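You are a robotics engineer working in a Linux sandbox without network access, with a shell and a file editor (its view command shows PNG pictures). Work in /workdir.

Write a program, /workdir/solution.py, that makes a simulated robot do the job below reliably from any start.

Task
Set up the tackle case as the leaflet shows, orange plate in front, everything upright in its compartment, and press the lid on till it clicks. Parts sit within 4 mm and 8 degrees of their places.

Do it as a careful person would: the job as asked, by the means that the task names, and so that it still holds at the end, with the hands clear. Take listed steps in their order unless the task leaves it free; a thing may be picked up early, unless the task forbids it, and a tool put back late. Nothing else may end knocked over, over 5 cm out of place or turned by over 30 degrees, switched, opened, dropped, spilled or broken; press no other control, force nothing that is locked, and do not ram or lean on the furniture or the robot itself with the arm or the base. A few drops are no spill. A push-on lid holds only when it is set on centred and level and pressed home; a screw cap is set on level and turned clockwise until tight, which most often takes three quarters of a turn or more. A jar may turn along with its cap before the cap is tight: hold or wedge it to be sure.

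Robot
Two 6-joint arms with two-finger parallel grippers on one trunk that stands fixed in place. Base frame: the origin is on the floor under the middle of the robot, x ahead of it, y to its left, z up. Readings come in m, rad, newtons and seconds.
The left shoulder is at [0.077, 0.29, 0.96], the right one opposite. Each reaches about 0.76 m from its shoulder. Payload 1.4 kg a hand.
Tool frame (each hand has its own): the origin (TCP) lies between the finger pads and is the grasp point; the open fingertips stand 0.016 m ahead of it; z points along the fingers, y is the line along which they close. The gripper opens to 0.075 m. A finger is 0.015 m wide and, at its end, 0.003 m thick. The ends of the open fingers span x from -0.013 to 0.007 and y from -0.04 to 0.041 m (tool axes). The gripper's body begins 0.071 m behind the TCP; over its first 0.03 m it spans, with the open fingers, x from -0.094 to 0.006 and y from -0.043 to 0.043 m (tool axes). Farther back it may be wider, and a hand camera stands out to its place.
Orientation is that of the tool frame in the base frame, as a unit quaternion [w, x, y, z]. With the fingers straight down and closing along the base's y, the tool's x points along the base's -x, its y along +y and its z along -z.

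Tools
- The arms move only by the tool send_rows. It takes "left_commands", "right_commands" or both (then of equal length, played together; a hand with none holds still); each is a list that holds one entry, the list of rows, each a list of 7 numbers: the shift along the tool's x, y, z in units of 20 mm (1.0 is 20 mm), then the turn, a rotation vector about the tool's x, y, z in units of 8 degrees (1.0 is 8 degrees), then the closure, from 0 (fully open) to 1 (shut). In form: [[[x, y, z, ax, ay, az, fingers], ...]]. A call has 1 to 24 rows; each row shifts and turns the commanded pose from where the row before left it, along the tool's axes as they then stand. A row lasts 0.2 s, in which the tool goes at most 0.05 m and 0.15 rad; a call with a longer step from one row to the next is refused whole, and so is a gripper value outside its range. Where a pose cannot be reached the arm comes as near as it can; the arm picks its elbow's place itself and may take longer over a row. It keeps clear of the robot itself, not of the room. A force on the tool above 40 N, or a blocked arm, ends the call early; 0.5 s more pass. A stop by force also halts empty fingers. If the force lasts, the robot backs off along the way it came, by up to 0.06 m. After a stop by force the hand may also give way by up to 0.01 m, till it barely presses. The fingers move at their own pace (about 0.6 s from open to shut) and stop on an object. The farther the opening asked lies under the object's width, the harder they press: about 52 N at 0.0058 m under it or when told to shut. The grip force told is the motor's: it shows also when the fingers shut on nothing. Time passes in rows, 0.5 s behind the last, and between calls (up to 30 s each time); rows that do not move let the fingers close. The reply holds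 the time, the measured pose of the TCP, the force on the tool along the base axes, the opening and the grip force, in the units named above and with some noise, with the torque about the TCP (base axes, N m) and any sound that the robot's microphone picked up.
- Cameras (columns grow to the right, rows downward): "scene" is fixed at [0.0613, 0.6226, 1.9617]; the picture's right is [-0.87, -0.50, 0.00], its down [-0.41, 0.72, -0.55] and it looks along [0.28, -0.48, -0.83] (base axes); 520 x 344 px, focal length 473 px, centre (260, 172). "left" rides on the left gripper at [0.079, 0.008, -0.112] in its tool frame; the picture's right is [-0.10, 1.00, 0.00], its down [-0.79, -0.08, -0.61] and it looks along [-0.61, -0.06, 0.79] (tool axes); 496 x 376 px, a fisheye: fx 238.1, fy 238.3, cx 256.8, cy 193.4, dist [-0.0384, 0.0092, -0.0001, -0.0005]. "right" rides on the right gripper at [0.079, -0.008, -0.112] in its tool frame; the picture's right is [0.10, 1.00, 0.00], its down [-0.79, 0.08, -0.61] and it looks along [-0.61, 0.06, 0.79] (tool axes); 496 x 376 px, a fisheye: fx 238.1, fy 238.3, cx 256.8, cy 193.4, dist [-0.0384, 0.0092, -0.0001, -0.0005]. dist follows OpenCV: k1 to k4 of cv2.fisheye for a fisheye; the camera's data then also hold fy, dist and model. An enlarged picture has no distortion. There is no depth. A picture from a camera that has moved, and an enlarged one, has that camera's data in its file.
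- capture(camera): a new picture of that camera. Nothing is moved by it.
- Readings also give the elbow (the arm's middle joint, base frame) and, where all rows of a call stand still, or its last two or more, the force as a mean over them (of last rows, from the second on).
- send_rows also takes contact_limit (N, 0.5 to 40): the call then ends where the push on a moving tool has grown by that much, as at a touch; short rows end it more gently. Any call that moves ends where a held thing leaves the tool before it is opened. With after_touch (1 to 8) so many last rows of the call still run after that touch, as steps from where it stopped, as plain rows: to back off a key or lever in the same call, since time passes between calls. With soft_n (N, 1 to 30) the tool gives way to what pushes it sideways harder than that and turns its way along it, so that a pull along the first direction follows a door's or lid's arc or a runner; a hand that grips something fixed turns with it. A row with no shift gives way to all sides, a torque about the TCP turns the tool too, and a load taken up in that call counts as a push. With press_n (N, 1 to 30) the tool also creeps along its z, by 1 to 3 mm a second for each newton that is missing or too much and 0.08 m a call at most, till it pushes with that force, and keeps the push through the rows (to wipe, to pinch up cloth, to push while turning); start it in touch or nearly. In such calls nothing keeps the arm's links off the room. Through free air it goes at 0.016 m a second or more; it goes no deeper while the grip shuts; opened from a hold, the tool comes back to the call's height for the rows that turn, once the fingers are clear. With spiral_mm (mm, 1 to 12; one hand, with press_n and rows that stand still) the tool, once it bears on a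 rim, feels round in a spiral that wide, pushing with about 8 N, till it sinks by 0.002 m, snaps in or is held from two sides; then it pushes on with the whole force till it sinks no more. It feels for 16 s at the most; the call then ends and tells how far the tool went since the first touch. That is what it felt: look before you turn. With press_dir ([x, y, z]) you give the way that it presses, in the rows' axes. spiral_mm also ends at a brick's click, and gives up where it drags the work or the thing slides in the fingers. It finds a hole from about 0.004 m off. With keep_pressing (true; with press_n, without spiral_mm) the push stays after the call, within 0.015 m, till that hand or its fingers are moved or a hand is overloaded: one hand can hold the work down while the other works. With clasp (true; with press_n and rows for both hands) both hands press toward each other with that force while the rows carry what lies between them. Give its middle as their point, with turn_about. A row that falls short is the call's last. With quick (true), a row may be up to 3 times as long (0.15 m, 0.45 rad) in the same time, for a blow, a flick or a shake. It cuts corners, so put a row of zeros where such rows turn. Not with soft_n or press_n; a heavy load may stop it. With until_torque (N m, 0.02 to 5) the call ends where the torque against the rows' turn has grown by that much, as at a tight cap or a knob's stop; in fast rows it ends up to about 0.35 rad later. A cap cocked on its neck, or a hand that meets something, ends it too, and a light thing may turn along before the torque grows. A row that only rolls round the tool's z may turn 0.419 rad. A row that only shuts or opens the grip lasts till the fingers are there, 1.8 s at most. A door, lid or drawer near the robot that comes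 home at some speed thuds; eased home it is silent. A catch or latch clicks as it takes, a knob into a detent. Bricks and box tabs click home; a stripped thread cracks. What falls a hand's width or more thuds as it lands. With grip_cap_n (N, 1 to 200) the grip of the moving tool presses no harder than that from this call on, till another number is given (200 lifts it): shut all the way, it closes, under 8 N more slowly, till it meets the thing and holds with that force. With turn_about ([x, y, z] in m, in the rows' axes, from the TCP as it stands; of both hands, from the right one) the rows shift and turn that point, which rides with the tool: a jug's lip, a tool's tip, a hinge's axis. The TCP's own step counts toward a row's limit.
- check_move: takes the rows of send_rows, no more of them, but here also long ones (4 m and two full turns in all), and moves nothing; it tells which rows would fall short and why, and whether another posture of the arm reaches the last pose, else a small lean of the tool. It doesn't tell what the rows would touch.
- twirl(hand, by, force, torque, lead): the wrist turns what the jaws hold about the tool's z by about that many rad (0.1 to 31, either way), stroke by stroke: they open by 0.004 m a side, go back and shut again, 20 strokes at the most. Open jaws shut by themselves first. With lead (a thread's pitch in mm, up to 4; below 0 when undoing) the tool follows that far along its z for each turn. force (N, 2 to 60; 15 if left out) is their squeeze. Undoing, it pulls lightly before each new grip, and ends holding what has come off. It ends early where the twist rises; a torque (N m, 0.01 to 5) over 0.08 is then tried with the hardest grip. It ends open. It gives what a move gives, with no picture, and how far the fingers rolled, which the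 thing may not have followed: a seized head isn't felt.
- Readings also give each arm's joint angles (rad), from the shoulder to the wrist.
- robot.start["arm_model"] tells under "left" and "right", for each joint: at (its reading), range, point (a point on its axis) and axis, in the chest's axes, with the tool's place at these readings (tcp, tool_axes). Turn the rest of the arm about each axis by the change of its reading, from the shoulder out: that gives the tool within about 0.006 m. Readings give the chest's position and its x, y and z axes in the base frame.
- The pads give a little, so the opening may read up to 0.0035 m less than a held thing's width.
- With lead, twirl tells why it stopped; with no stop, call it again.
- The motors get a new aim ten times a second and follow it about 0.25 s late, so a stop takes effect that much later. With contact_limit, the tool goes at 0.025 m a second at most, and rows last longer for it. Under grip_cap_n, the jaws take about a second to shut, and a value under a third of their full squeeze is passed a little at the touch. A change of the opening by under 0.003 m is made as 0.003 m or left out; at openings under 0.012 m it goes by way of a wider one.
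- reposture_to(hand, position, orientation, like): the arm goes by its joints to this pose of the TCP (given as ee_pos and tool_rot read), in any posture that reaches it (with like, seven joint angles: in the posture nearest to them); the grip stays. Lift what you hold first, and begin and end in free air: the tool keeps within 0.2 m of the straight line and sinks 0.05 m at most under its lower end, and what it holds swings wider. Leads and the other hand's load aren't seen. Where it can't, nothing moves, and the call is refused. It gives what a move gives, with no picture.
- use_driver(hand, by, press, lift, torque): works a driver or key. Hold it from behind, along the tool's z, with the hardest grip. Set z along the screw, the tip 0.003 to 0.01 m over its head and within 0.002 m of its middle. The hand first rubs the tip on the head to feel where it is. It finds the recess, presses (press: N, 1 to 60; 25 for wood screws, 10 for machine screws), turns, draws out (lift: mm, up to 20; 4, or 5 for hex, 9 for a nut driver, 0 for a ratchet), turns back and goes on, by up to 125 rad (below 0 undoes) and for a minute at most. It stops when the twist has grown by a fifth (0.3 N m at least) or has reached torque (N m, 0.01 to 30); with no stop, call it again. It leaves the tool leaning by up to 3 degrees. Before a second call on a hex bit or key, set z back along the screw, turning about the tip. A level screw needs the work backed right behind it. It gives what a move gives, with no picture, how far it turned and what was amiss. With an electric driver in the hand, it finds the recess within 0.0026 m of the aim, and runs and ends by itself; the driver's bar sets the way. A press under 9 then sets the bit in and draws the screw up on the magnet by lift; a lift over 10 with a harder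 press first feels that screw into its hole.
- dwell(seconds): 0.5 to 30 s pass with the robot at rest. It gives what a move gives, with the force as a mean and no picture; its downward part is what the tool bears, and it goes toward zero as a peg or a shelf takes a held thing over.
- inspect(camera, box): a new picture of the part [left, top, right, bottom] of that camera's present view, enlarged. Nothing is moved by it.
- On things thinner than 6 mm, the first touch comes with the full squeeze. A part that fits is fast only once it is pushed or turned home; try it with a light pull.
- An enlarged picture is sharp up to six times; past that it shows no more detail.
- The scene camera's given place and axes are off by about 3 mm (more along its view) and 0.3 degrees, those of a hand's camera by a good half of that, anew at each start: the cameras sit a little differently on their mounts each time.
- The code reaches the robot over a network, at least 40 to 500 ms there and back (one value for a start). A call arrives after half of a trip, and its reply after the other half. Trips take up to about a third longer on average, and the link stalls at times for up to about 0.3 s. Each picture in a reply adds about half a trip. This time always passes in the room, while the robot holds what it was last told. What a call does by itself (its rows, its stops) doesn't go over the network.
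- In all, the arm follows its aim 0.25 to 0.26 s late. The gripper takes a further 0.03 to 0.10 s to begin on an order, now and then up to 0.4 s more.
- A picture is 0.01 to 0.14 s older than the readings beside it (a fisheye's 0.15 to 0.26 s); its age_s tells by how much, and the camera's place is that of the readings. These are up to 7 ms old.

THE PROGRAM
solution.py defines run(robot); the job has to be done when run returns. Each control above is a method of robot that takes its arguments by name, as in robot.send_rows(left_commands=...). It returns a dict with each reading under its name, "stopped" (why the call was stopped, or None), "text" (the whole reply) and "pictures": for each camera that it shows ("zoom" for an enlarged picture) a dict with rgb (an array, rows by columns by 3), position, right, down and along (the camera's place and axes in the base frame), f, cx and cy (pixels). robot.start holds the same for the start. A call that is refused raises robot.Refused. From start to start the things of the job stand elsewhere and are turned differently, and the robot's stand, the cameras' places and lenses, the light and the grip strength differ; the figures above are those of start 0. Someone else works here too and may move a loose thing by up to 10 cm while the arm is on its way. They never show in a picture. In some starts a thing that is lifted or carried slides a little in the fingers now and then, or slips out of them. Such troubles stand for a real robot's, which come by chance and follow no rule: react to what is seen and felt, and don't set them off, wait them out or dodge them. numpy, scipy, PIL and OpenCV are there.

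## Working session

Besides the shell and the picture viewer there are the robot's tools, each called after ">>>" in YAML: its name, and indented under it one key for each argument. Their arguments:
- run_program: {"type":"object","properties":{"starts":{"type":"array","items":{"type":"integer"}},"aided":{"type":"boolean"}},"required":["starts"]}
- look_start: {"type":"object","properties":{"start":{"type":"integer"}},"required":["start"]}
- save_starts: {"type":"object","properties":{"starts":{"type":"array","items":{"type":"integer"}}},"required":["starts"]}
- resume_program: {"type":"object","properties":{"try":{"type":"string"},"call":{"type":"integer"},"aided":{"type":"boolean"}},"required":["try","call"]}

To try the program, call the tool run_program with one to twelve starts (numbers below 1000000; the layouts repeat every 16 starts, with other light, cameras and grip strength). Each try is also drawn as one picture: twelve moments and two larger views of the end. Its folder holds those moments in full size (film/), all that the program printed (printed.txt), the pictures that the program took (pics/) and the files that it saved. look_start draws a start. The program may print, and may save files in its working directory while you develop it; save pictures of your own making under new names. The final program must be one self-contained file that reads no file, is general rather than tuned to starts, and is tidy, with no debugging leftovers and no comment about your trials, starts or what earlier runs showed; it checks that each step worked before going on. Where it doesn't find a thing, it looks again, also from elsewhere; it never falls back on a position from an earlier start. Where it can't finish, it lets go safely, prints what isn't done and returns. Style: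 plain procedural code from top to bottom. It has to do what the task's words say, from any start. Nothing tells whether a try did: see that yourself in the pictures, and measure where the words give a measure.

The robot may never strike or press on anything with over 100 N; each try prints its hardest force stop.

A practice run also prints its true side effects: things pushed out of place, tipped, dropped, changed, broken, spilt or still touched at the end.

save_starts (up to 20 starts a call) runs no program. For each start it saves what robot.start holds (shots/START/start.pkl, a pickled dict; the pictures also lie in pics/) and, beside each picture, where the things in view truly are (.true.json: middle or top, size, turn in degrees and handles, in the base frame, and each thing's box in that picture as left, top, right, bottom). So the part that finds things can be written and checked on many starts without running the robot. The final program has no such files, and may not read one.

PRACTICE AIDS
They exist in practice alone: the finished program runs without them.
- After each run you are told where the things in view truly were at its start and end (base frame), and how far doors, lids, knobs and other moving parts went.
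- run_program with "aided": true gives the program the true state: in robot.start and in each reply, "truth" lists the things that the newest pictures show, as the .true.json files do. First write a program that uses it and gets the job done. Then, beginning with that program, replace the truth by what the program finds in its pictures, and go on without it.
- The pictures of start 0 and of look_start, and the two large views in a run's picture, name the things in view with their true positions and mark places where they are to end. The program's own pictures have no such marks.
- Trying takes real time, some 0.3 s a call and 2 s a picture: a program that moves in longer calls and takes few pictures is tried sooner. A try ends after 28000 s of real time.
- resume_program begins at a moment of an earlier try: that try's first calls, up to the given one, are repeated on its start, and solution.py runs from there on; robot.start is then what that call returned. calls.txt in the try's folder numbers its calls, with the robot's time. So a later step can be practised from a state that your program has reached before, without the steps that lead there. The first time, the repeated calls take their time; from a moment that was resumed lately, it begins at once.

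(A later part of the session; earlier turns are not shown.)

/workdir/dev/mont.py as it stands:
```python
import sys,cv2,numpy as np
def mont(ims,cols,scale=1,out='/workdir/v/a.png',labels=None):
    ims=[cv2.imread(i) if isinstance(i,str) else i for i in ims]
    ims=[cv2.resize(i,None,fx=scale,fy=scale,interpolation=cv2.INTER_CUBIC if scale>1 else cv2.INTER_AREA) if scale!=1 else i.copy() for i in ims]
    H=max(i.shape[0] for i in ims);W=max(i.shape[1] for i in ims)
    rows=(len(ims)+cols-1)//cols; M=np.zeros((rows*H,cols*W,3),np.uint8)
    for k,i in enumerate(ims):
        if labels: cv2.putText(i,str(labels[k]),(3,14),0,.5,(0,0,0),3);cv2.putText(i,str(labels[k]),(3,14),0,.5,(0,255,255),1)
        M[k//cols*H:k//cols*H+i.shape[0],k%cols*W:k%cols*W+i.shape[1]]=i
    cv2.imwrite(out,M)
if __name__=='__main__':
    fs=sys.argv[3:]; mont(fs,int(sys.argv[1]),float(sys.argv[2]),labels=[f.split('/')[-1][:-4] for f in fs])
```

```bash
cd /workdir; cat src/d_plan.py; cat dev/hooks.py; cat dev/mk.sh
```

```text
# ---------------------------------------------------------------- room for the hand

TRAVEL_HEIGHT, RELEASE_GAP, WALL_OPENING = 0.062, 0.002, 0.02
RACK_CELL = (0.035, 0.019)
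UNDERSIDE = np.array([[0.007, 0, -0.01], [0.007, 0, -0.04], [0.007, 0, -0.07], [0.05, 0, -0.108], [0.095, 0, -0.115]])


def prism(T, half, top, rounding=0.0):
    """An upright obstacle whose footprint is a box with rounded corners."""
    return [*T[:2, 3], heading(T), *half, rounding, top]


def prisms_of(sort, T):
    body = prism(T, sort.half, T[2, 3] + sort.height, sort.half[1] if not sort.symmetry else 0)
    return [body, prism(T, LID_HALF, T[2, 3] + LID_TOP)] if sort is LID else [body]


def case_prisms(case, places):
    """The walls and ribs of the case at that pose, and what is in those places."""
    rows = ROW * np.arange(-1.5, 2)
    boxes = [(x, 0, WALL / 2, CASE_HALF[1]) for x in rows]
    boxes += [(0, side * (CASE_HALF[1] - WALL / 2), CASE_HALF[0], WALL / 2) for side in (-1, 1)]
    boxes += [(x, y, 0.0055, 0.004) for x, y in grid(rows, SLOT_PITCH * np.arange(-1, 2))]
    walls = [prism(case @ flat(x, y), half, RIM) for x, y, *half in boxes]
    return walls + [row for each in places for row in prisms_of(each.sort, case @ each.pose)]


def table_prisms(w, skip=None):
    """The rack and the loose things."""
    rack = [prism(T, RACK_CELL, RACK_TOP) for T in w.rack]
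    return rack + [row for thing in w.things if thing is not skip for row in prisms_of(thing.sort, thing.pose)]


def obstacles(w, skip=None):
    return case_prisms(case_pose(w), [each for each in w.places if each.filled]) + table_prisms(w, skip)


def clearance(points, prisms):
    """Least distance of each set of points from the obstacles; below zero inside one."""
    least = np.full(points.shape[:-1], 0.06)
    low = points[..., 2] < RIM + 0.02
    near, found = points[low], least[low]
    for x, y, yaw, half_x, half_y, rounding, top in prisms:
        beyond = np.abs((near[:, :2] - [x, y]) @ about(2, yaw)[:2, :2]) - [half_x - rounding, half_y - rounding]
        beside = norm(np.maximum(beyond, 0), axis=1) + np.minimum(np.maximum(*beyond.T), 0) - rounding
        found = np.minimum(found, np.maximum(beside, near[:, 2] - top))
    least[low] = found
    return least.min(-1)


def finger_points(width):
    """Points along the edges of the fingers and over their outer faces."""
    parts = hand_parts(width)
    edges = [np.linspace(part[:4], part[4:], 21) for part in parts[:2]]
    edges += [np.linspace(part[[0, 1, 2, 3]], part[[8, 9, 4, 5]], 13) for part in parts[2:4]]
    faces = [np.linspace(edge[::2, 1], edge[::2, 3], 10)[1:-1] for edge in edges]
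    return np.vstack([each.reshape(-1, 3) for each in edges + faces])


def body_points():
    """Points over the front of the hand's body and round its camera."""
    camera = hand_parts(0)[5].reshape(-1, 2, 3)[[3, 1, 0, 2]]
    ring = np.vstack([np.linspace(a, b, int(norm(b[0] - a[0]) / 0.008) + 2) for a, b in zip(camera, camera[1:])])
    return np.vstack([np.linspace(ring[:, 0], ring[:, 1], 6).reshape(-1, 3),
                      grid(np.linspace(-0.094, 0.007, 12), np.linspace(-0.045, 0.045, 11), [-0.068])])


def hovering(T, load=np.zeros((1, 3))):
    """Tool poses above T at which the hand and the points of its load pass over everything."""
    lowest = apply(T, np.vstack([*hand_parts(0.05), load]))[..., 2].min(-1)
    return pose(np.maximum(TRAVEL_HEIGHT - lowest, 0)[..., None] * [0, 0, 1]) @ T


def strain(w, arm, T):
    """How hard tool poses are for an arm: 0 at ease, infinite out of reach."""
    q = joints_for(w, arm, T)
    room = np.minimum(q - JOINT_LOW, JOINT_HIGH - q)
    cost = (np.maximum(1 - room / [0.2, 0.2, 0.5, 0.15, 0.25, 0.2], 0) ** 2) @ [3, 3, 6, 3, 3, 3]
    off_trunk = norm(apply(T, UNDERSIDE[-1:])[..., 0, :2], axis=-1) > 0.205
    return np.where((room.min(-1) > 0.02) & off_trunk, cost + 0.3 * q[..., 4] ** 2, np.inf)


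def crowding(T, width, prisms):
    """How tight it is for the hand at tool poses T with that opening: 0 with room, infinite where it hits."""
    fingers, body = apply(T, finger_points(width)), apply(T, body_points())
    lowest = np.minimum(fingers[..., 2].min(-1), body[..., 2].min(-1))
    room = np.min([clearance(fingers, prisms), clearance(body, prisms) - 0.005, 4 * lowest - 0.004], 0)
    return np.where(room > 0.0005, 4 * np.maximum(1 - room / 0.007, 0) ** 2, np.inf)


def awkwardness(w, arm, T, width, prisms):
    """The cost of coming straight down to tool poses T."""
    cost = np.maximum(strain(w, arm, T), strain(w, arm, hovering(T)))
    cost[cost < np.inf] += crowding(T[cost < np.inf], width, prisms)
    return cost


# ---------------------------------------------------------------- grasps

PAD = pose([0, 0, -0.008])


def grips(sort):
    """Poses of the tool in a thing's frame, and what each costs."""
    leans = np.r_[-42:61:4] if sort.rightings else np.r_[-20:41:10, 15, 25, 35, 45:61:3]
    shifts = {"divider": [0], "lid": [0, -0.015, -0.028]}.get(sort.name, [0] if sort.rightings else [0, -0.006, -0.011])
    rises = [0, 0.004] if sort.height > 0.02 else [0]
    yaw, lean, shift, rise = grid([0, 180] if sort.symmetry or sort.rightings else [0], leans, shifts, rises).T
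    keep = (lean > 44) | ((shift == 0) & (rise == 0))
    yaw, lean, shift, rise = yaw[keep], lean[keep], shift[keep], rise[keep]
    forth = 0.004 * sort.name.endswith("lure")
    poses = (flat(forth, 0, yaw * DEG) @ flat(shift, 0, 0, sort.grip_height + rise)
             @ pose([0, 0, 0], attitude(0, lean * DEG)) @ PAD)
    return poses, ((lean - 15) / 25) ** 2 - 300 * shift + 200 * rise


def slants(sort):
    """Turns of the tool about a thing that stands, which shutting the fingers undoes, and what each costs."""
    if not sort.symmetry:
        return flat(0, 0, np.arange(0, 360, 15) * DEG), np.zeros(24)
    twists, tips = {"divider": ([0], [0]), "lid": ([0, -8, 8], np.r_[-32:33:8])}.get(
        sort.name, ([0, -12, 12], [0]) if sort.rightings else (np.r_[-45:46:15], [0, -10, 10]))
    twist, tip = grid(twists, tips).T
    pivot = pose([0, 0, sort.grip_height - 0.008])
    lift = pose(np.abs(tip)[:, None] * [0, 0, 0.00015])
    return (lift @ flat(0, 0, twist * DEG) @ pivot @ pose([0, 0, 0], about(0, tip * DEG)) @ inv(pivot),
            (twist / 15) ** 2 + np.abs(tip) / 6)


def opening_for(sort, gap_each_side, twist=0.0):
    across = (2 * sort.half[1] + 0.022 * abs(np.sin(twist))) / abs(np.cos(twist)) if sort.symmetry else 2 * sort.half[1]
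    return min(across + 2 * gap_each_side, FULL_OPENING)


def taking_costs(w, arm, thing, prisms):
    """Tool poses, openings and costs for taking a thing, by slant and grip. Beside a part in the case
    only the fingertips need room: the tapered fingers then ease it away from the wall."""
    sort, (turns, turn_cost), (holds, hold_cost) = thing.sort, slants(thing.sort), grips(thing.sort)
    poses = thing.pose @ turns[:, None] @ holds
    spare, short = 0.008, 0
    if in_case(w, thing.pose) and sort is not LID:
        spare, short = (0.002 if sort.half[1] > 0.015 else 0.003), 0.009
    widths = np.array([opening_for(sort, spare, heading(turn)) for turn in turns])
    costs = np.zeros(poses.shape[:2])
    for width in set(widths):
        costs[widths == width] = awkwardness(w, arm, raised(poses[widths == width], short), width, prisms)
    return poses, widths, costs + turn_cost[:, None] + hold_cost


def lays(sort):
    """Turns with which a thing may be set down, and what each costs. A lure may be tipped: it rocks upright."""
    yaws = [0] if sort.rightings else np.arange(0, 2 * np.pi, sort.symmetry or 15 * DEG)
    yaw, tip = grid(yaws, [0, -7, 7] if sort.name.endswith("lure") else [0]).T
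    return flat(0, 0, yaw, 0.00012 * np.abs(tip)) @ pose([0, 0, 0], about(0, tip * DEG)), np.abs(tip)[:, None] / 3


def laying_poses(sort, T):
    """Tool poses for laying a thing at T, by turn and grip."""
    return T @ lays(sort)[0][:, None] @ grips(sort)[0]


def packing_costs(sort):
    """What each grip costs for laying a part in the case, where leaning fingers lack room and spoil the view."""
    lean = np.arccos(-grips(sort)[0][:, 2, 2]) / DEG
    if sort is DIVIDERS:
        return 0 * lean
    return np.where(lean > 36, np.inf, np.maximum(0.6 * (lean - 25) if sort is LID else 0.1 * (lean - 20), 0))


def laying_costs(w, arm, sort, goal, prisms, some):
    """The costs of laying a thing at a goal, by turn and grip; only some grips are weighed."""
    poses = laying_poses(sort, goal)
    costs = lays(sort)[1] + np.where(some, packing_costs(sort) if in_case(w, goal) else 0 * grips(sort)[1], np.inf)
    some = costs[0] < np.inf
    if some.any():
        costs[:, some] += awkwardness(w, arm, poses[:, some], opening_for(sort, RELEASE_GAP), prisms)
    return costs


def loose(w, sort):
    return [thing for thing in w.things if thing.sort.upright is sort]


def free_arms(w):
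    return [arm for arm in w.arms if not arm.held]


def fetching_costs(w, arm, sort):
    """What each grip costs for getting hold of a sort of thing. Small parts can be set down on the way and
    taken anew, the lid only by the same hand, dividers not at all."""
    things, anew = [thing for thing in w.things if thing.sort is sort], grips(sort)[1] + 2
    if not things:
        return anew
    direct = max((taking_costs(w, arm, thing, [])[2].min(0) for thing in things), key=np.min)
    same_side = things[0].pose[1, 3] * arm.side > 0
    return direct if sort is DIVIDERS or (sort is LID and not same_side) else np.minimum(direct, anew + 5 * (not same_side))


def transfers(w, thing, goals):
    """For each goal that a thing can be brought to in one grip, the easiest way to do so."""
    prisms, holds = obstacles(w, thing), grips(thing.sort)[0]
    takings = [(arm, *taking_costs(w, arm, thing, prisms)) for arm in free_arms(w)]
    for goal in goals:
        poses, plans = laying_poses(thing.sort, goal), []
        for arm, takes, widths, taking in takings:
            taking = taking + w.restless * w.random.random(taking.shape)
            laying = laying_costs(w, arm, thing.sort, goal, prisms, taking.min(0) < np.inf)
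            grip = np.argmin(taking.min(0) + laying.min(0))
            slant, turn = taking[:, grip].argmin(), laying[:, grip].argmin()
            plans.append(SimpleNamespace(
                thing=thing, sort=thing.sort, goal=goal, arm=arm, cost=taking[slant, grip] + laying[turn, grip],
                approach=inv(thing.pose) @ takes[slant, grip], width=widths[slant], hold=holds[grip],
                turn=inv(goal) @ poses[turn, grip] @ inv(holds[grip])))
        if min(plan.cost for plan in plans) < np.inf:
            yield min(plans, key=lambda plan: plan.cost)


def free_spots(w, thing, zone):
    """Poses on the table at which a thing would stand clear of the others and of a zone, and what each costs."""
    half, yaws = thing.sort.extent, np.arange(0, 2 * np.pi if thing.sort.rightings else thing.sort.symmetry or 0.01, 45 * DEG)
    spots = flat(*grid(np.arange(0.3, 0.68, 0.03), w.middle + np.arange(-0.6, 0.61, 0.03), yaws).T)
    points = apply(spots, footprint(half))
    room = clearance(points, table_prisms(w, thing) + swept([case_pose(w)]) + zone)
    costs = 3 * norm(spots[:, :2, 3] - thing.pose[:2, 3], axis=1) + 6 * np.abs(spots[:, 0, 3] - 0.4) - 20 * room
    free = (room > (0.012 if thing.sort is LID else 0.025)) & (points[..., 0].min(1) > w.edge + 0.025)
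    free &= points[..., 0].max(1) < w.back - 0.05 * (thing.sort is not LID)
    return spots[free], costs[free]


def reaching_costs(w, sort, spots, turn):
    """What it costs to lay a thing on spots of the table, turned so: by arm, spot and grip."""
    poses = laying_poses(sort, (spots @ turn)[:, None, None])
    reach = np.array([strain(w, arm, raised(poses, 0.06)) for arm in w.arms])
    some = reach.min(0) < np.inf
    reach[:, some] += np.where(clearance(apply(poses[some], UNDERSIDE), swept([case_pose(w)])) > 0.003, 0, np.inf)
    reach += crowding(laying_poses(sort, turn), opening_for(sort, RELEASE_GAP), []) + lays(sort)[1]
    return reach.min(2) + grips(sort)[1]


def detour(w, thing, zone, onward, turn=np.eye(4)):
    """The best way to lay a thing, turned so, on a free spot outside a zone, from which it could go on to the
    onward pose; or None."""
    sort, prisms, (spots, costs) = thing.sort, obstacles(w, thing), free_spots(w, thing, zone)
    if not len(spots):
        return None
    reach, spots = reaching_costs(w, sort, spots, turn), spots @ turn
    taking = np.array([taking_costs(w, arm, thing, prisms)[2].min(0) for arm in w.arms])
    if onward is not None:
        laying = np.array([laying_costs(w, arm, sort, onward, prisms, True).min(0) for arm in w.arms])
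        remaining = (reach + laying[:, None]).min((0, 2))
        relaying = 6 + (reach + remaining[:, None]).min(1)
        remaining = np.minimum(remaining, (reach + relaying[:, None]).min((0, 2)))
        costs += np.minimum(remaining, 40 + 50 * norm(spots[:, :2, 3] - onward[:2, 3], axis=1))
    for T in [thing.pose] + [T for each, T in w.tried if each is sort and onward is not None]:
        costs += 10 * (np.abs(gap(spots, T)) < np.repeat([0.04, 0.3], 3)).all(1)
    ranks = costs + (reach + taking[:, None]).min((0, 2))
    order = [k for k in np.argsort(ranks)[:40] if ranks[k] < np.inf]
    plans = list(islice(transfers(w, thing, spots[order]), 8))
    return min(plans, key=lambda plan: plan.cost + costs[np.all(spots == plan.goal, (1, 2))][0], default=None)


def best_pull(w, arm, lid):
    """Tool poses before and after the longest free pull on the lid's handle, towards the arm; or None.
    The shut fingers reach over the handle and hook its far edge."""
    out = lid.pose[:2, 3] - arm.base[:2]
    radial, prisms = flat(*lid.pose[:2, 3], np.arctan2(out[1], out[0])), obstacles(w, lid)
    along, overhang, lean = grid([-0.028, 0, 0.028], [0.018, 0.012, 0.008], np.arange(30, 63, 2) * DEG).T
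    across = 1 / np.abs((inv(lid.pose) @ radial)[:2, 0] / LID.half).max()
    tips = apply(lid.pose, np.outer(along, [1, 0, 0])) + np.outer(across + overhang, radial[:3, 0])
    tips[:, 2] = LID.height - 0.002 - np.minimum(overhang / np.tan(lean), 0.012)
    hooks = pose(tips, attitude(heading(radial), lean)) @ pose([-0.007, 0, -0.016])
    for length in np.arange(0.06, 0.01, -0.01):
        pull = pose(-length * radial[:3, 0])
        costs = awkwardness(w, arm, hooks, 0, prisms) + crowding(pull @ hooks, 0, prisms)
        costs += 8 * lean + 20 * np.abs(along) - 250 * overhang
        if costs.min() < np.inf and clearance(apply(pull @ lid.pose, footprint(LID_HALF)), prisms) > 0.008:
            return np.array([hooks[costs.argmin()], pull @ hooks[costs.argmin()]])
    return None


# ---------------------------------------------------------------- where the case should stand

def stand_costs(w, stands):
    """For poses of the case, what it costs to fill its places and to reach past it for the things.
    The hardest steps count most."""
    total = np.zeros(len(stands))
    for index, each in enumerate(w.places):
        if each.filled:
            continue
        poses = laying_poses(each.sort, each.pose)
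        inside = crowding(poses, opening_for(each.sort, RELEASE_GAP), case_prisms(np.eye(4), w.places[:index]))
        inside += packing_costs(each.sort) + lays(each.sort)[1]
        alive, options = total < np.inf, []
        for arm in w.arms:
            cost = inside - inside.min() + fetching_costs(w, arm, each.sort)
            some = cost < min(cost.min() + 7, 12)
            options.append(strain(w, arm, stands[alive, None] @ raised(hovering(poses[some]), 0.01)) + cost[some])
        total[alive] += np.hstack(options).min(1, initial=np.inf) ** 3
    for thing in w.things:
        poses, _, cost = min((taking_costs(w, arm, thing, []) for arm in w.arms), key=lambda each: each[2].min())
        extra = np.full(len(stands), 25.0)
        for k in np.argsort(cost, None)[:12 * (cost.min() < np.inf)]:
            points = apply(poses.reshape(-1, 4, 4)[k], body_points())
            hits = (np.abs(apply(inv(stands), points[points[:, 2] < RIM + 0.008]))[..., :2] < CASE_HALF + 0.02).all(2)
            extra = np.minimum(extra, np.where(hits.any(1), np.inf, cost.flat[k] - cost.min()))
        total += extra ** 3
    return total ** (1 / 3)


def case_route(w, goal):
    """Poses of the case on its way past rack and lid: straight if it can, else sideways first; or None.
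    A wide turn is made on arrival, a slight one as it goes."""
    start, share = case_pose(w), np.linspace(0, 1, 11)
    turn = wrap(heading(goal) - heading(start))
    fixed = [prism(T, RACK_CELL, 1) for T in w.rack] + [prism(thing.pose, LID_HALF, 1) for thing in loose(w, LID)]
    for haste in (1, 2, 5):
        points = start[:2, 3] + np.c_[share, np.minimum(haste * share, 1)] * (goal - start)[:2, 3]
        route = flat(*points.T, heading(start) + share * turn * (abs(turn) < 45 * DEG))
        if abs(turn) >= 45 * DEG:
            route = np.concatenate([route, route[-1] @ flat(0, 0, np.linspace(0, turn, 19)[1:])])
        outline = apply(route, footprint(CASE_HALF))
        room = clearance(outline, fixed)
        if room.min() >= min(room[0], 0.008) and outline[..., 0].max() < max(w.back, outline[0, :, 0].max() + 0.002):
            return route
    return None


def swept(route):
    return [prism(T, CASE_HALF + 0.003, RIM) for T in route]


def blocking(w, route):
    """The small parts that stand in the way of the case."""
    parts = [thing for thing in w.things if thing.sort not in (DIVIDERS, LID) and not in_case(w, thing.pose)]
    return [thing for thing in parts if clearance(apply(thing.pose, footprint(thing.sort.half)), swept(route)) < 0.012]


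def best_stand(w):
    """Where the case should stand, plate in front, for all its places to be within easy reach; or None."""
    case, nearest = case_pose(w), w.edge + CASE_HALF[0] + 0.005
    xs = np.arange(max(nearest - 0.015, 0.43), 0.54, 0.015)
    stands = flat(*grid(xs, np.arange(-0.16, 0.17, 0.015), np.array([-8, 0, 8]) * DEG).T)
    stands = np.concatenate([case[None], stands]) if abs(wrap(heading(case))) < 12 * DEG else stands
    costs = stand_costs(w, stands) + 35 * wrap(heading(stands)) ** 2 + 100 * np.maximum(nearest - stands[:, 0, 3], 0)
    costs += 3 * norm(stands[:, :2, 3] - case[:2, 3], axis=1) + 1.5 * np.any(stands != case, axis=(1, 2))
    best, least = None, np.inf
    for k in np.argsort(costs):
        if costs[k] >= least:
            break
        route = case_route(w, stands[k])
        if route is not None:
            cost = costs[k] + 0.4 * len(blocking(w, route)) * np.any(stands[k] != case)
            best, least = (stands[k], cost) if cost < least else (best, least)
    return best


def best_stroke(w, route):
    """The arm and the grip on a wall that slide the case farthest along a route, and the poses that it covers."""
    long_walls = grid(ROW * np.arange(-1.5, 2), SLOT_PITCH * np.arange(-1.5, 2), [-90, 90], np.r_[-10:46:9])
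    end_walls = grid(ROW * np.arange(-1, 2), np.array([-1, 1]) * (CASE_HALF[1] - WALL / 2), [0, 180], np.r_[-10:46:9])
    x, y, yaw, lean = np.vstack([long_walls, end_walls]).T
    holds = flat(x, y, yaw * DEG, RIM - 0.008) @ pose([0, 0, 0], attitude(0, lean * DEG)) @ PAD
    best = SimpleNamespace(cost=np.inf)
    for arm in free_arms(w):
        strains = np.array([strain(w, arm, raised(T @ holds, 0.02)) for T in route])
        strains[0] = awkwardness(w, arm, route[0] @ holds, WALL_OPENING, obstacles(w))
        strains = np.maximum.accumulate(strains) + 20 * np.hypot(x, y) + ((lean - 10) / 25) ** 2
        costs = strains[1:] + np.linspace(15, 0, len(route))[1:, None]
        steps, grip = np.unravel_index(costs.argmin(), costs.shape)
        if costs.min() < best.cost:
            best = SimpleNamespace(cost=costs.min(), arm=arm, hold=holds[grip], route=route[:steps + 2])
    return best


# ================= dev hooks
import pickle, time, traceback
np.set_printoptions(precision=3,suppress=True,linewidth=220)
class Tap:
    def __init__(s,robot): s.r=robot; s.start=robot.start; s.Refused=robot.Refused; s.log=[]; s.w=None; s.truth=robot.start.get('truth'); s.npic=0
    def __getattr__(s,name):
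        def f(**k):
            t0=time.time(); r=getattr(s.r,name)(**k); r2=dict(r); r2['wall']=(t0,time.time())
            if r.get('pictures'):
                s.npic+=1; r2['pictures']={c:{**p,'rgb':cv2.imencode('.png',p['rgb'])[1]} for c,p in r['pictures'].items()}
            if 'truth' in r: s.truth=r['truth']
            if r.get('stopped'): note('STOP',r['stopped'])
            for l in r.get('text','').split('\n'):
                if any(x in l for x in('sound','click','thud','hear')): note('TEXT',l)
            w=s.w
            if w is not None and r.get('pictures'): r2['world']=pickle.dumps(dict(things=[(t.sort.name,t.pose) for t in w.things],filled=[p.filled for p in w.places],held=[a.held and (a.held.sort.name,a.held.pose) for a in w.arms]))
            s.log.append((name,k,r2,None if w is None else dict(state=w.state.copy(),**({'spread':w.spread.copy()} if r.get('pictures') else {}),arms=[{k:getattr(a,k) for k in('q','aim','way','width','cast','closure')} for a in w.arms]))); return r
        return f
    def save(s): pickle.dump((s.start,s.log),open('log.pkl','wb'))
def at(p,yaw=0,lean=0,tip=0): return pose(p,attitude(yaw*DEG,lean*DEG,tip*DEG))
_begin=begin
def begin(robot):
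    w=_begin(robot); robot.w=w; return w
_run=globals().get('run')
def run(robot):
    t=TAP[0]=Tap(robot)
    try: (globals().get('exp') or _run)(t)
    except Exception: print(traceback.format_exc()[-1500:])
    finally: t.save(); open('notes.txt','w').write('\n'.join(NOTES))
def tru(robot,name): return [t for t in robot.truth if name in t['name']]
def rel(w,arm,T):
    "thing pose in case frame, mm/deg"
    o=offset(inv(case_pose(w))@T); return np.r_[o[:3]*1000,o[3:]/DEG].round(1)
def quick_cal(w,arms):
    w.state[CASE_STATE]=[.55,-.05,0]
    for a in w.arms: get_in_step(w,a); glide(w,a,at([.30,.42*a.side,.24],10*a.side,12))
    for a in arms:
        s=a.side; glide(w,a,at([.46,.08*s,.25],-25*s,17)); balance(w,a); vs=[snap(w,a)]; ok=[spot_case(w,vs[0])]
        for yaw,lean,h,dx,dy in((-50*s,22,.17,-.06,.05),(15*s,25,.16,-.08,0),(-20*s,40,.2,0,.04)):
            P=w.state[CASE_STATE]; glide(w,a,at([min(P[0]+dx,.48 if lean<30 else .56),np.clip(P[1]*s+dy,0,1)*s,h],yaw,lean)); vs.append(snap(w,a)); ok.append(track_case(w,vs[-1]))
        seat_camera(w,a,vs); print('cal',ok,w.state[CASE_STATE])
        if a is not arms[-1]: glide(w,a,at([.30,.42*s,.24],10*s,12))
def last(robot): return robot.log[-1][2]
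NOTES=[]; TAP=[None]
def note(*a):
    NOTES.append(f"{len(TAP[0].log) if TAP[0] else 0} "+' '.join(np.array2string(x,precision=3 if np.abs(x).max()<1.0 else 1,suppress_small=True) if isinstance(x,np.ndarray) else f'{x:.4g}' if isinstance(x,float) else str(x) for x in a))

import io
ALL={s.name:s for s in [*KINDS.values(),*FALLEN,CROSSWISE_DIVIDER]}
ALL.update({k.split(',')[0].replace('85','90').replace('84','90').replace('116','105'):v for k,v in list(ALL.items())})
class _P(pickle.Pickler):
    def persistent_id(s,o):
        if isinstance(o,Tap): return 'robot'
        if isinstance(o,SimpleNamespace) and ALL.get(getattr(o,'name',None)) is o: return o.name
def checkpoint(w):
    n=len(TAP[0].log)+TAP[0].__dict__.get('base',0); _P(open(f'ck{n}.pkl','wb')).dump(w); note('CK',n)
def restore(robot,path):
    u=type('U',(pickle.Unpickler,),{'persistent_load':lambda s,k: robot if k=='robot' else ALL[k]})
    w=robot.w=u(open(path,'rb')).load(); robot.base=int(path.split('ck')[-1][:-4]); robot.start0=True; return w

def true_case(truth):
    c=[t for t in truth if 'case' in t['name']]
    if not c: return None
    T=flat(*c[0]['centre'][:2],(c[0]['yaw']+90)*DEG)@pose([.0015,0,0]); P=np.array([p.pose[:2,3] for p in leaflet()[:6]])
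    D=np.array([t['centre'][:2] for t in truth if t['name']=='divider' and t['centre'][2]<.764]).reshape(-1,2)
    if len(D)>2:
        L=apply(inv(T),np.c_[D,0*D[:,0]])[:,:2]; k=norm(L[:,None]-P,axis=2).argmin(1); P=P[k]
        A=np.zeros((len(D),2,3)); A[:,0,0]=A[:,1,1]=1; A[:,0,2]=-P[:,1]; A[:,1,2]=P[:,0]; A=A.reshape(-1,3)
        x=np.linalg.solve(A.T@A+np.diag([1,1,.005]),A.T@(L-P).ravel()); T=T@flat(*x)
    return T
def true_miss(target,truth=None):
    truth=truth or TAP[0].truth; C=truth and true_case(truth)
    if C is None: return None
    G=C@target.pose; t=min((t for t in truth if target.sort.name.split()[-1] in t['name']),key=lambda t:norm(t['centre'][:2]-G[:2,3]),default=None)
    if t is None: return None
    o=offset(inv(G)@flat(*t['centre'][:2],t['yaw']*DEG)); return np.r_[o[:2]*1000,o[5]/DEG*(target.sort.symmetry>0),t['tilt']].round(1)
#!/bin/sh
cd /workdir; cat src/[a-z]_*.py dev/hooks.py "$@" > solution.py; python3 -c "import ast;ast.parse(open('solution.py').read())"
```

```bash
cd /workdir
dev/mk.sh; wc solution.py; cat dev/last.py; cat dev/lib.py | head -60
```

```text
  2208  13871 107851 solution.py
from lib import *
# last.py run count cols scale [raw]
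ims=[];L=[]
for s,st,log in logs(sys.argv[1]):
    for i in pics(log)[-int(sys.argv[2]):]:
        w,v=view_at(st,log[i]); im=bgr(v); im=cv2.copyMakeBorder(im,0,496-im.shape[0],0,496-im.shape[1],0)
        if len(sys.argv)<6:
            for sort,T in [(x.held.sort,tool_pose(w,x)@x.held.pose) for x in w.arms if x.held]:
                for _,shape in sort.parts: dots(im,outline(v,apply(T,shape))[1],(0,255,0))
            dots(im,project(v,apply(case_pose(w),rim_points()[0][::3])),(0,0,255))
        ims.append(im); L.append(f'{s}:{i}')
mont(ims,int(sys.argv[3]),float(sys.argv[4]),labels=L)
import sys,glob,pickle,json,time
sys.path.insert(0,'/workdir/dev')
for _f in sorted(glob.glob('/workdir/src/[a-z]_*.py')): exec(compile(open(_f).read(),_f,'exec'))
from mont import mont
def note(*a): pass
ALL={s.name:s for s in [*KINDS.values(),*FALLEN,CROSSWISE_DIVIDER]}
ALL.update({k.split(',')[0].replace('85','90').replace('84','90').replace('116','105'):v for k,v in list(ALL.items())})
np.set_printoptions(precision=3,suppress=True,linewidth=220)
def rundir(n,s='*'): return glob.glob(f'/workdir/runs/{int(n):03d}_start{s}')[0]
def _ld(d):
    st,log=pickle.load(open(d+'/log.pkl','rb'))
    if len(st.get('pictures') or {})<3 or 'arm_model' not in st:
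        first=min(glob.glob('/workdir/runs/*_start'+d.split('start')[1]+'/log.pkl')); st=pickle.load(open(first,'rb'))[0]
    return st,log
def load(n,s='*'): return _ld(rundir(n,s))
def world_at(st,entry):
    w=begin(SimpleNamespace(start=st)); s=entry[3]; w.state=s['state'].copy() if len(s['state'])==57 else w.state
    for a,d in zip(w.arms,s['arms']): a.__dict__.update(d); a.link=a.q-BACKLASH*a.way
    if 'spread' in s: w.spread=s['spread'].astype(float)
    if 'world' in entry[2]:
        d=pickle.loads(entry[2]['world']); w.things=[SimpleNamespace(sort=ALL[n],pose=T,doubt=1,merit=1) for n,T in d['things']]
        for p,f in zip(w.places,d['filled']): p.filled=f
        for a,h in zip(w.arms,d['held']): a.held=h and SimpleNamespace(sort=ALL[h[0]],pose=h[1])
    return w
def view_at(st,entry):
    w=world_at(st,entry); p=dict(list(entry[2]['pictures'].values())[0]); p['rgb']=cv2.imdecode(p['rgb'],1)
    arm=w.arms[entry[1]['camera']=='right']
    w.robot=SimpleNamespace(capture=lambda **k:{'pictures':{arm.hand:p}},inspect=lambda **k:{'pictures':{'zoom':p}})
    return w,snap(w,arm,None if entry[0]=='capture' else np.array([.5,0,0]))
def pics(log): return [i for i,e in enumerate(log) if e[0] in('capture','inspect')]
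def bgr(v): return v.rgb[...,::-1].copy()
def dots(im,uv,c=(0,0,255),r=0):
    for u,v in np.asarray(uv).reshape(-1,2):
        if abs(u)<5000 and abs(v)<5000: cv2.circle(im,(int(u),int(v)),r,c,-1)
    return im
def logs(n): return [(int(d.split('start')[1]),*_ld(d)) for d in sorted(glob.glob(f'/workdir/runs/{int(n):03d}_*'))]
def truth(s): return json.load(open(glob.glob(f'/workdir/shots/{s%16}/pics/*scene*.true.json')[0]))['things']

def replay(w,entry):
    """view of a logged picture inside an existing world w"""
    p=dict(list(entry[2]['pictures'].values())[0]); p['rgb']=cv2.imdecode(p['rgb'],1); h=int(entry[1]['camera']=='right'); arm=w.arms[h]; d=entry[3]['arms'][h]
    note_posture(w,arm,d['q'],forward(arm,d['q'])); arm.way=d['way']; arm.link=arm.q-BACKLASH*arm.way; arm.width=d['width']
    w.robot=SimpleNamespace(capture=lambda **k:{'pictures':{arm.hand:p}},inspect=lambda **k:{'pictures':{'zoom':p}})
    return snap(w,arm,None if entry[0]=='capture' else np.array([.5,0,0]))
def scatter(x,y,c,xr,yr,gx,gy,W=260,H=220):
    im=np.full((H,W,3),255,np.uint8); f=lambda a,b:(int((a-xr[0])/(xr[1]-xr[0])*W),int(H-(b-yr[0])/(yr[1]-yr[0])*H))
    for g in np.arange(np.ceil(xr[0]/gx)*gx,xr[1],gx): cv2.line(im,f(g,yr[0]),f(g,yr[1]),(120,)*3 if abs(g)<1e-9 else (220,)*3)
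    for g in np.arange(np.ceil(yr[0]/gy)*gy,yr[1],gy): cv2.line(im,f(xr[0],g),f(xr[1],g),(120,)*3 if abs(g)<1e-9 else (220,)*3)
    C=cv2.applyColorMap((255*(c-np.min(c))/(np.ptp(c)+1e-9)).astype(np.uint8)[:,None],cv2.COLORMAP_JET)[:,0]
    for a,b,k in zip(x,y,C): cv2.circle(im,f(a,b),1,tuple(int(v) for v in k),-1)
    cv2.rectangle(im,(0,0),(W-1,H-1),(0,0,0)); return im
_h=open('/workdir/dev/hooks.py').read(); exec(_h[_h.index('def true_case'):])
def ck(n,s,c=None):
    d=rundir(n,s); c=c or max(int(f.split('ck')[-1][:-4]) for f in glob.glob(d+'/ck*.pkl'))
    class U(pickle.Unpickler):
        def persistent_load(s,k): return None if k=='robot' else ALL[k]
    return U(open(f'{d}/ck{c}.pkl','rb')).load()
```

>>> run_program:
  starts: [100,119,130,131,132,133,134,135]
  aided: true

```text
start 100: the program ran to its end; ended at 1721 s after 889 calls; force stops 1, the hardest at 40 N; side effects: none; picture: runs/047_start100/film.png
truly, at the start (base frame, m): tackle case middle [0.607, 0.048, 0.761], turned -89.0 degrees; divider middle [0.463, -0.227, 0.766], turned -88.0 degrees; divider middle [0.464, -0.263, 0.766], turned -88.0 degrees; divider middle [0.465, -0.299, 0.766], turned -88.0 degrees; divider middle [0.467, -0.335, 0.766], turned -88.0 degrees; divider middle [0.468, -0.371, 0.766], turned -88.0 degrees; divider middle [0.469, -0.407, 0.766], turned -88.0 degrees; gold jigging lure middle [0.692, 0.258, 0.748], turned 73.0 degrees; teal jigging lure middle [0.471, 0.366, 0.748], turned -129.0 degrees; green bait pot middle [0.435, 0.211, 0.752], turned 50.0 degrees; blue line spool middle [0.708, 0.486, 0.749], turned 67.0 degrees; blue line spool middle [0.435, -0.095, 0.749], turned 62.0 degrees; black bait pot middle [0.782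, 0.318, 0.752], turned 156.0 degrees; red bobber middle [0.54, 0.265, 0.757], turned -66.0 degrees; yellow bobber middle [0.756, 0.389, 0.757], turned 6.0 degrees; pink depth weight middle [0.553, 0.338, 0.755], turned -39.0 degrees
truly, at the end (base frame, m): tackle case middle [0.464, 0.054, 0.761], turned -81.0 degrees; divider middle [0.405, 0.045, 0.762], turned -81.0 degrees; divider middle [0.415, -0.022, 0.762], turned -81.0 degrees; divider middle [0.475, -0.013, 0.762], turned -81.0 degrees; divider middle [0.395, 0.113, 0.762], turned -81.0 degrees; divider middle [0.455, 0.122, 0.762], turned -81.0 degrees; divider middle [0.526, 0.064, 0.762], turned -81.0 degrees; gold jigging lure middle [0.515, 0.132, 0.752], turned -81.0 degrees; teal jigging lure middle [0.536, -0.005, 0.752], turned -81.0 degrees; green bait pot middle [0.449, 0.157, 0.756], turned 74.0 degrees; blue line spool middle [0.473, 0.022, 0.753], turned 90.0 degrees; blue line spool middle [0.459, 0.085, 0.753], turned 55.0 degrees; black bait pot middle [0.481, -0.048, 0.756], turned 40.0 degrees; red bobber middle [0.39, 0.147, 0.761], turned -58.0 degrees; yellow bobber middle [0.4, 0.079, 0.761], turned -1.0 degrees; pink depth weight middle [0.41, 0.012, 0.759], turned -31.0 degrees

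start 119: the program ran to its end; ended at 1794 s after 982 calls; force stops 1, the hardest at 40 N; side effects: none; picture: runs/047_start119/film.png
truly, at the start (base frame, m): tackle case middle [0.662, 0.055, 0.761], turned -91.0 degrees; divider middle [0.492, -0.081, 0.766], turned -93.0 degrees; divider middle [0.49, -0.117, 0.766], turned -93.0 degrees; divider middle [0.488, -0.153, 0.766], turned -93.0 degrees; divider middle [0.486, -0.189, 0.766], turned -93.0 degrees; divider middle [0.484, -0.225, 0.766], turned -93.0 degrees; divider middle [0.482, -0.26, 0.766], turned -93.0 degrees; gold jigging lure middle [0.649, 0.415, 0.748], turned -112.0 degrees; teal jigging lure middle [0.491, 0.403, 0.748], turned -75.0 degrees; green bait pot middle [0.468, 0.246, 0.752], turned -30.0 degrees; blue line spool middle [0.644, 0.301, 0.749], turned -180.0 degrees; blue line spool middle [0.474, 0.18, 0.749], turned 92.0 degrees; black bait pot middle [0.426, 0.101, 0.752], turned -119.0 degrees; red bobber middle [0.531, 0.048, 0.757], turned -87.0 degrees; yellow bobber middle [0.473, 0.021, 0.757], turned 137.0 degrees; pink depth weight middle [0.757, 0.36, 0.755], turned -11.0 degrees
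truly, at the end (base frame, m): tackle case middle [0.478, 0.097, 0.761], turned -90.0 degrees; divider middle [0.54, 0.097, 0.762], turned -90.0 degrees; divider middle [0.48, 0.165, 0.762], turned -90.0 degrees; divider middle [0.419, 0.166, 0.762], turned -90.0 degrees; divider middle [0.479, 0.028, 0.762], turned -90.0 degrees; divider middle [0.418, 0.029, 0.762], turned -90.0 degrees; divider middle [0.419, 0.097, 0.762], turned -90.0 degrees; gold jigging lure middle [0.542, 0.164, 0.752], turned -90.0 degrees; teal jigging lure middle [0.54, 0.027, 0.752], turned -90.0 degrees; green bait pot middle [0.478, 0.2, 0.756], turned -31.0 degrees; blue line spool middle [0.48, 0.065, 0.753], turned 179.0 degrees; blue line spool middle [0.48, 0.129, 0.753], turned 105.0 degrees; black bait pot middle [0.48, -0.006, 0.756], turned -165.0 degrees; red bobber middle [0.418, 0.201, 0.761], turned -87.0 degrees; yellow bobber middle [0.42, 0.13, 0.761], turned 166.0 degrees; pink depth weight middle [0.418, 0.062, 0.759], turned -132.0 degrees

start 130: the program ran to its end; ended at 1524 s after 935 calls; force stops 0; side effects: none; picture: runs/047_start130/film.png
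truly, at the start (base frame, m): tackle case middle [0.616, 0.066, 0.761], turned 79.0 degrees; divider middle [0.381, -0.216, 0.766], turned -91.0 degrees; divider middle [0.381, -0.252, 0.766], turned -91.0 degrees; divider middle [0.381, -0.288, 0.766], turned -91.0 degrees; divider middle [0.381, -0.324, 0.766], turned -91.0 degrees; divider middle [0.38, -0.36, 0.766], turned -91.0 degrees; divider middle [0.38, -0.396, 0.766], turned -91.0 degrees; gold jigging lure middle [0.385, 0.222, 0.748], turned 55.0 degrees; teal jigging lure middle [0.596, 0.436, 0.748], turned 96.0 degrees; green bait pot middle [0.508, 0.334, 0.752], turned 43.0 degrees; blue line spool middle [0.595, 0.349, 0.749], turned -36.0 degrees; blue line spool middle [0.443, -0.081, 0.749], turned -113.0 degrees; black bait pot middle [0.42, 0.314, 0.752], turned 3.0 degrees; red bobber middle [0.397, 0.059, 0.757], turned -71.0 degrees; yellow bobber middle [0.454, 0.215, 0.757], turned 148.0 degrees; pink depth weight middle [0.773, 0.246, 0.755], turned -65.0 degrees
truly, at the end (base frame, m): tackle case middle [0.431, 0.067, 0.761], turned -88.0 degrees; divider middle [0.493, 0.069, 0.762], turned -88.0 degrees; divider middle [0.434, -0.001, 0.762], turned -88.0 degrees; divider middle [0.373, -0.004, 0.762], turned -88.0 degrees; divider middle [0.371, 0.065, 0.762], turned -88.0 degrees; divider middle [0.369, 0.133, 0.762], turned -88.0 degrees; divider middle [0.43, 0.136, 0.762], turned -88.0 degrees; gold jigging lure middle [0.491, 0.137, 0.752], turned -88.0 degrees; teal jigging lure middle [0.495, 0.0, 0.752], turned -88.0 degrees; green bait pot middle [0.429, 0.17, 0.756], turned 60.0 degrees; blue line spool middle [0.432, 0.1, 0.753], turned -13.0 degrees; blue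 line spool middle [0.433, 0.036, 0.753], turned -141.0 degrees; black bait pot middle [0.435, -0.037, 0.756], turned -40.0 degrees; red bobber middle [0.368, 0.168, 0.761], turned -101.0 degrees; yellow bobber middle [0.37, 0.1, 0.761], turned 135.0 degrees; pink depth weight middle [0.372, 0.031, 0.759], turned 27.0 degrees

start 131: the program ran to its end; ended at 1289 s after 813 calls; force stops 0; side effects: none; picture: runs/047_start131/film.png
truly, at the start (base frame, m): tackle case middle [0.569, -0.124, 0.761], turned -87.0 degrees; divider middle [0.337, -0.305, 0.766], turned -76.0 degrees; divider middle [0.346, -0.34, 0.766], turned -76.0 degrees; divider middle [0.355, -0.375, 0.766], turned -76.0 degrees; divider middle [0.364, -0.41, 0.766], turned -76.0 degrees; divider middle [0.372, -0.445, 0.766], turned -76.0 degrees; divider middle [0.381, -0.48, 0.766], turned -76.0 degrees; gold jigging lure middle [0.404, -0.073, 0.748], turned 125.0 degrees; teal jigging lure middle [0.347, 0.108, 0.748], turned 177.0 degrees; green bait pot middle [0.424, 0.009, 0.752], turned -102.0 degrees; blue line spool middle [0.551, 0.256, 0.749], turned 94.0 degrees; blue line spool middle [0.412, -0.172, 0.749], turned -170.0 degrees; black bait pot middle [0.311, 0.184, 0.752], turned -89.0 degrees; red bobber middle [0.617, 0.09, 0.757], turned -150.0 degrees; yellow bobber middle [0.515, 0.127, 0.757], turned -99.0 degrees; pink depth weight middle [0.709, 0.181, 0.755], turned 81.0 degrees
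truly, at the end (base frame, m): tackle case middle [0.436, -0.074, 0.761], turned -91.0 degrees; divider middle [0.376, -0.142, 0.762], turned -91.0 degrees; divider middle [0.376, -0.074, 0.762], turned -91.0 degrees; divider middle [0.378, -0.004, 0.762], turned -91.0 degrees; divider middle [0.438, -0.006, 0.762], turned -91.0 degrees; divider middle [0.436, -0.143, 0.762], turned -91.0 degrees; divider middle [0.499, -0.075, 0.762], turned -91.0 degrees; gold jigging lure middle [0.499, -0.006, 0.752], turned -91.0 degrees; teal jigging lure middle [0.497, -0.144, 0.752], turned -91.0 degrees; green bait pot middle [0.439, 0.029, 0.756], turned -73.0 degrees; blue line spool middle [0.437, -0.105, 0.753], turned 93.0 degrees; blue line spool middle [0.438, -0.042, 0.753], turned 178.0 degrees; black bait pot middle [0.436, -0.179, 0.756], turned -150.0 degrees; red bobber middle [0.379, 0.03, 0.761], turned -136.0 degrees; yellow bobber middle [0.378, -0.039, 0.761], turned -85.0 degrees; pink depth weight middle [0.376, -0.107, 0.759], turned -175.0 degrees

start 132: the program ran to its end; ended at 1391 s after 913 calls; force stops 0; side effects: none; picture: runs/047_start132/film.png
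truly, at the start (base frame, m): tackle case middle [0.607, 0.048, 0.761], turned -89.0 degrees; divider middle [0.463, -0.227, 0.766], turned -88.0 degrees; divider middle [0.464, -0.263, 0.766], turned -88.0 degrees; divider middle [0.465, -0.299, 0.766], turned -88.0 degrees; divider middle [0.467, -0.335, 0.766], turned -88.0 degrees; divider middle [0.468, -0.371, 0.766], turned -88.0 degrees; divider middle [0.469, -0.407, 0.766], turned -88.0 degrees; gold jigging lure middle [0.692, 0.258, 0.748], turned 73.0 degrees; teal jigging lure middle [0.471, 0.366, 0.748], turned -129.0 degrees; green bait pot middle [0.435, 0.211, 0.752], turned 50.0 degrees; blue line spool middle [0.708, 0.486, 0.749], turned 67.0 degrees; blue line spool middle [0.435, -0.095, 0.749], turned 62.0 degrees; black bait pot middle [0.782, 0.318, 0.752], turned 156.0 degrees; red bobber middle [0.54, 0.265, 0.757], turned -66.0 degrees; yellow bobber middle [0.756, 0.389, 0.757], turned 6.0 degrees; pink depth weight middle [0.553, 0.338, 0.755], turned -39.0 degrees
truly, at the end (base frame, m): tackle case middle [0.468, 0.039, 0.761], turned -81.0 degrees; divider middle [0.4, 0.098, 0.762], turned -81.0 degrees; divider middle [0.409, 0.03, 0.762], turned -81.0 degrees; divider middle [0.42, -0.037, 0.762], turned -81.0 degrees; divider middle [0.48, -0.028, 0.762], turned -81.0 degrees; divider middle [0.46, 0.107, 0.762], turned -81.0 degrees; divider middle [0.531, 0.049, 0.762], turned -81.0 degrees; gold jigging lure middle [0.52, 0.116, 0.752], turned -82.0 degrees; teal jigging lure middle [0.541, -0.021, 0.752], turned -81.0 degrees; green bait pot middle [0.455, 0.141, 0.756], turned 74.0 degrees; blue line spool middle [0.475, 0.007, 0.753], turned 0.0 degrees; blue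 line spool middle [0.467, 0.072, 0.753], turned 55.0 degrees; black bait pot middle [0.483, -0.063, 0.756], turned 119.0 degrees; red bobber middle [0.395, 0.132, 0.761], turned -58.0 degrees; yellow bobber middle [0.405, 0.063, 0.761], turned 29.0 degrees; pink depth weight middle [0.414, -0.003, 0.759], turned -31.0 degrees

start 133: the program ran to its end; ended at 1245 s after 752 calls; force stops 1, the hardest at 40 N; side effects: none; picture: runs/047_start133/film.png
truly, at the start (base frame, m): tackle case middle [0.55, -0.027, 0.761], turned -93.0 degrees; divider middle [0.37, -0.3, 0.766], turned -90.0 degrees; divider middle [0.37, -0.336, 0.766], turned -90.0 degrees; divider middle [0.37, -0.372, 0.766], turned -90.0 degrees; divider middle [0.37, -0.408, 0.766], turned -90.0 degrees; divider middle [0.37, -0.444, 0.766], turned -90.0 degrees; divider middle [0.37, -0.48, 0.766], turned -90.0 degrees; gold jigging lure middle [0.732, 0.192, 0.748], turned 174.0 degrees; teal jigging lure middle [0.373, 0.132, 0.748], turned -150.0 degrees; green bait pot middle [0.4, 0.018, 0.752], turned -116.0 degrees; blue line spool middle [0.43, 0.358, 0.749], turned -168.0 degrees; blue line spool middle [0.362, -0.198, 0.749], turned -180.0 degrees; black bait pot middle [0.519, 0.335, 0.752], turned -29.0 degrees; red bobber middle [0.308, -0.36, 0.757], turned 5.0 degrees; yellow bobber middle [0.551, 0.241, 0.757], turned -88.0 degrees; pink depth weight middle [0.607, 0.185, 0.755], turned 61.0 degrees
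truly, at the end (base frame, m): tackle case middle [0.444, -0.014, 0.761], turned -90.0 degrees; divider middle [0.384, -0.083, 0.762], turned -90.0 degrees; divider middle [0.384, -0.014, 0.762], turned -90.0 degrees; divider middle [0.385, 0.054, 0.762], turned -90.0 degrees; divider middle [0.445, -0.082, 0.762], turned -90.0 degrees; divider middle [0.506, -0.013, 0.762], turned -90.0 degrees; divider middle [0.445, 0.054, 0.762], turned -90.0 degrees; gold jigging lure middle [0.505, 0.054, 0.752], turned -90.0 degrees; teal jigging lure middle [0.506, -0.081, 0.752], turned -90.0 degrees; green bait pot middle [0.444, 0.089, 0.756], turned -86.0 degrees; blue line spool middle [0.445, 0.018, 0.753], turned 177.0 degrees; blue line spool middle [0.445, -0.045, 0.753], turned 105.0 degrees; black bait pot middle [0.444, -0.117, 0.756], turned -29.0 degrees; red bobber middle [0.384, 0.09, 0.761], turned 95.0 degrees; yellow bobber middle [0.383, 0.022, 0.761], turned -88.0 degrees; pink depth weight middle [0.384, -0.048, 0.759], turned 75.0 degrees

start 134: the program ran to its end; ended at 1356 s after 763 calls; force stops 0; side effects: none; picture: runs/047_start134/film.png
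truly, at the start (base frame, m): tackle case middle [0.544, -0.104, 0.761], turned -90.0 degrees; divider middle [0.345, -0.329, 0.766], turned -84.0 degrees; divider middle [0.348, -0.365, 0.766], turned -84.0 degrees; divider middle [0.352, -0.401, 0.766], turned -84.0 degrees; divider middle [0.356, -0.437, 0.766], turned -84.0 degrees; divider middle [0.359, -0.472, 0.766], turned -84.0 degrees; divider middle [0.363, -0.508, 0.766], turned -84.0 degrees; gold jigging lure middle [0.581, 0.333, 0.748], turned 44.0 degrees; teal jigging lure middle [0.399, -0.065, 0.748], turned 83.0 degrees; green bait pot middle [0.59, 0.155, 0.752], turned -113.0 degrees; blue line spool middle [0.414, 0.18, 0.749], turned 137.0 degrees; blue line spool middle [0.31, -0.238, 0.749], turned 169.0 degrees; black bait pot middle [0.406, -0.179, 0.752], turned -73.0 degrees; red bobber middle [0.366, 0.11, 0.757], turned -96.0 degrees; yellow bobber middle [0.393, 0.042, 0.757], turned -89.0 degrees; pink depth weight middle [0.734, 0.142, 0.755], turned -55.0 degrees
truly, at the end (base frame, m): tackle case middle [0.449, -0.07, 0.761], turned -90.0 degrees; divider middle [0.39, -0.139, 0.762], turned -90.0 degrees; divider middle [0.389, -0.071, 0.762], turned -90.0 degrees; divider middle [0.389, -0.002, 0.762], turned -90.0 degrees; divider middle [0.451, -0.139, 0.762], turned -90.0 degrees; divider middle [0.45, -0.002, 0.762], turned -90.0 degrees; divider middle [0.511, -0.07, 0.762], turned -90.0 degrees; gold jigging lure middle [0.51, -0.001, 0.752], turned -90.0 degrees; teal jigging lure middle [0.452, -0.347, 0.764], turned -89.0 degrees; green bait pot middle [0.59, 0.155, 0.752], turned -113.0 degrees; blue line spool middle [0.414, 0.18, 0.749], turned 137.0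 degrees; blue line spool middle [0.31, -0.238, 0.749], turned 169.0 degrees; black bait pot middle [0.452, -0.309, 0.752], turned -87.0 degrees; red bobber middle [0.366, 0.11, 0.757], turned -96.0 degrees; yellow bobber middle [0.419, 0.346, 0.757], turned -44.0 degrees; pink depth weight middle [0.734, 0.142, 0.755], turned -55.0 degrees
Stopped: the teal lure could not be put in its place. Not in place: teal lure, green pot, spool, spool, black pot, red bobber, yellow bobber, pink weight, purple weight, lid

start 135: the program ran to its end; ended at 1446 s after 919 calls; force stops 0; side effects: none; picture: runs/047_start135/film.png
truly, at the start (base frame, m): tackle case middle [0.662, 0.055, 0.761], turned -91.0 degrees; divider middle [0.492, -0.081, 0.766], turned -93.0 degrees; divider middle [0.49, -0.117, 0.766], turned -93.0 degrees; divider middle [0.488, -0.153, 0.766], turned -93.0 degrees; divider middle [0.486, -0.189, 0.766], turned -93.0 degrees; divider middle [0.484, -0.225, 0.766], turned -93.0 degrees; divider middle [0.482, -0.26, 0.766], turned -93.0 degrees; gold jigging lure middle [0.649, 0.415, 0.748], turned -112.0 degrees; teal jigging lure middle [0.491, 0.403, 0.748], turned -75.0 degrees; green bait pot middle [0.468, 0.246, 0.752], turned -30.0 degrees; blue line spool middle [0.644, 0.301, 0.749], turned -180.0 degrees; blue line spool middle [0.474, 0.18, 0.749], turned 92.0 degrees; black bait pot middle [0.426, 0.101, 0.752], turned -119.0 degrees; red bobber middle [0.531, 0.048, 0.757], turned -87.0 degrees; yellow bobber middle [0.473, 0.021, 0.757], turned 137.0 degrees; pink depth weight middle [0.757, 0.36, 0.755], turned -11.0 degrees
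truly, at the end (base frame, m): tackle case middle [0.483, 0.104, 0.761], turned -88.0 degrees; divider middle [0.546, 0.107, 0.762], turned -88.0 degrees; divider middle [0.482, 0.172, 0.762], turned -88.0 degrees; divider middle [0.487, 0.036, 0.762], turned -88.0 degrees; divider middle [0.421, 0.17, 0.762], turned -88.0 degrees; divider middle [0.423, 0.101, 0.762], turned -88.0 degrees; divider middle [0.426, 0.033, 0.762], turned -88.0 degrees; gold jigging lure middle [0.542, 0.174, 0.752], turned -88.0 degrees; teal jigging lure middle [0.548, 0.035, 0.752], turned -88.0 degrees; green bait pot middle [0.479, 0.208, 0.756], turned -28.0 degrees; blue line spool middle [0.485, 0.072, 0.753], turned -177.0 degrees; blue line spool middle [0.484, 0.135, 0.753], turned 109.0 degrees; black bait pot middle [0.488, 0.001, 0.756], turned -87.0 degrees; red bobber middle [0.42, 0.205, 0.761], turned -84.0 degrees; yellow bobber middle [0.423, 0.136, 0.761], turned 123.0 degrees; pink depth weight middle [0.423, 0.068, 0.759], turned -23.0 degrees
```

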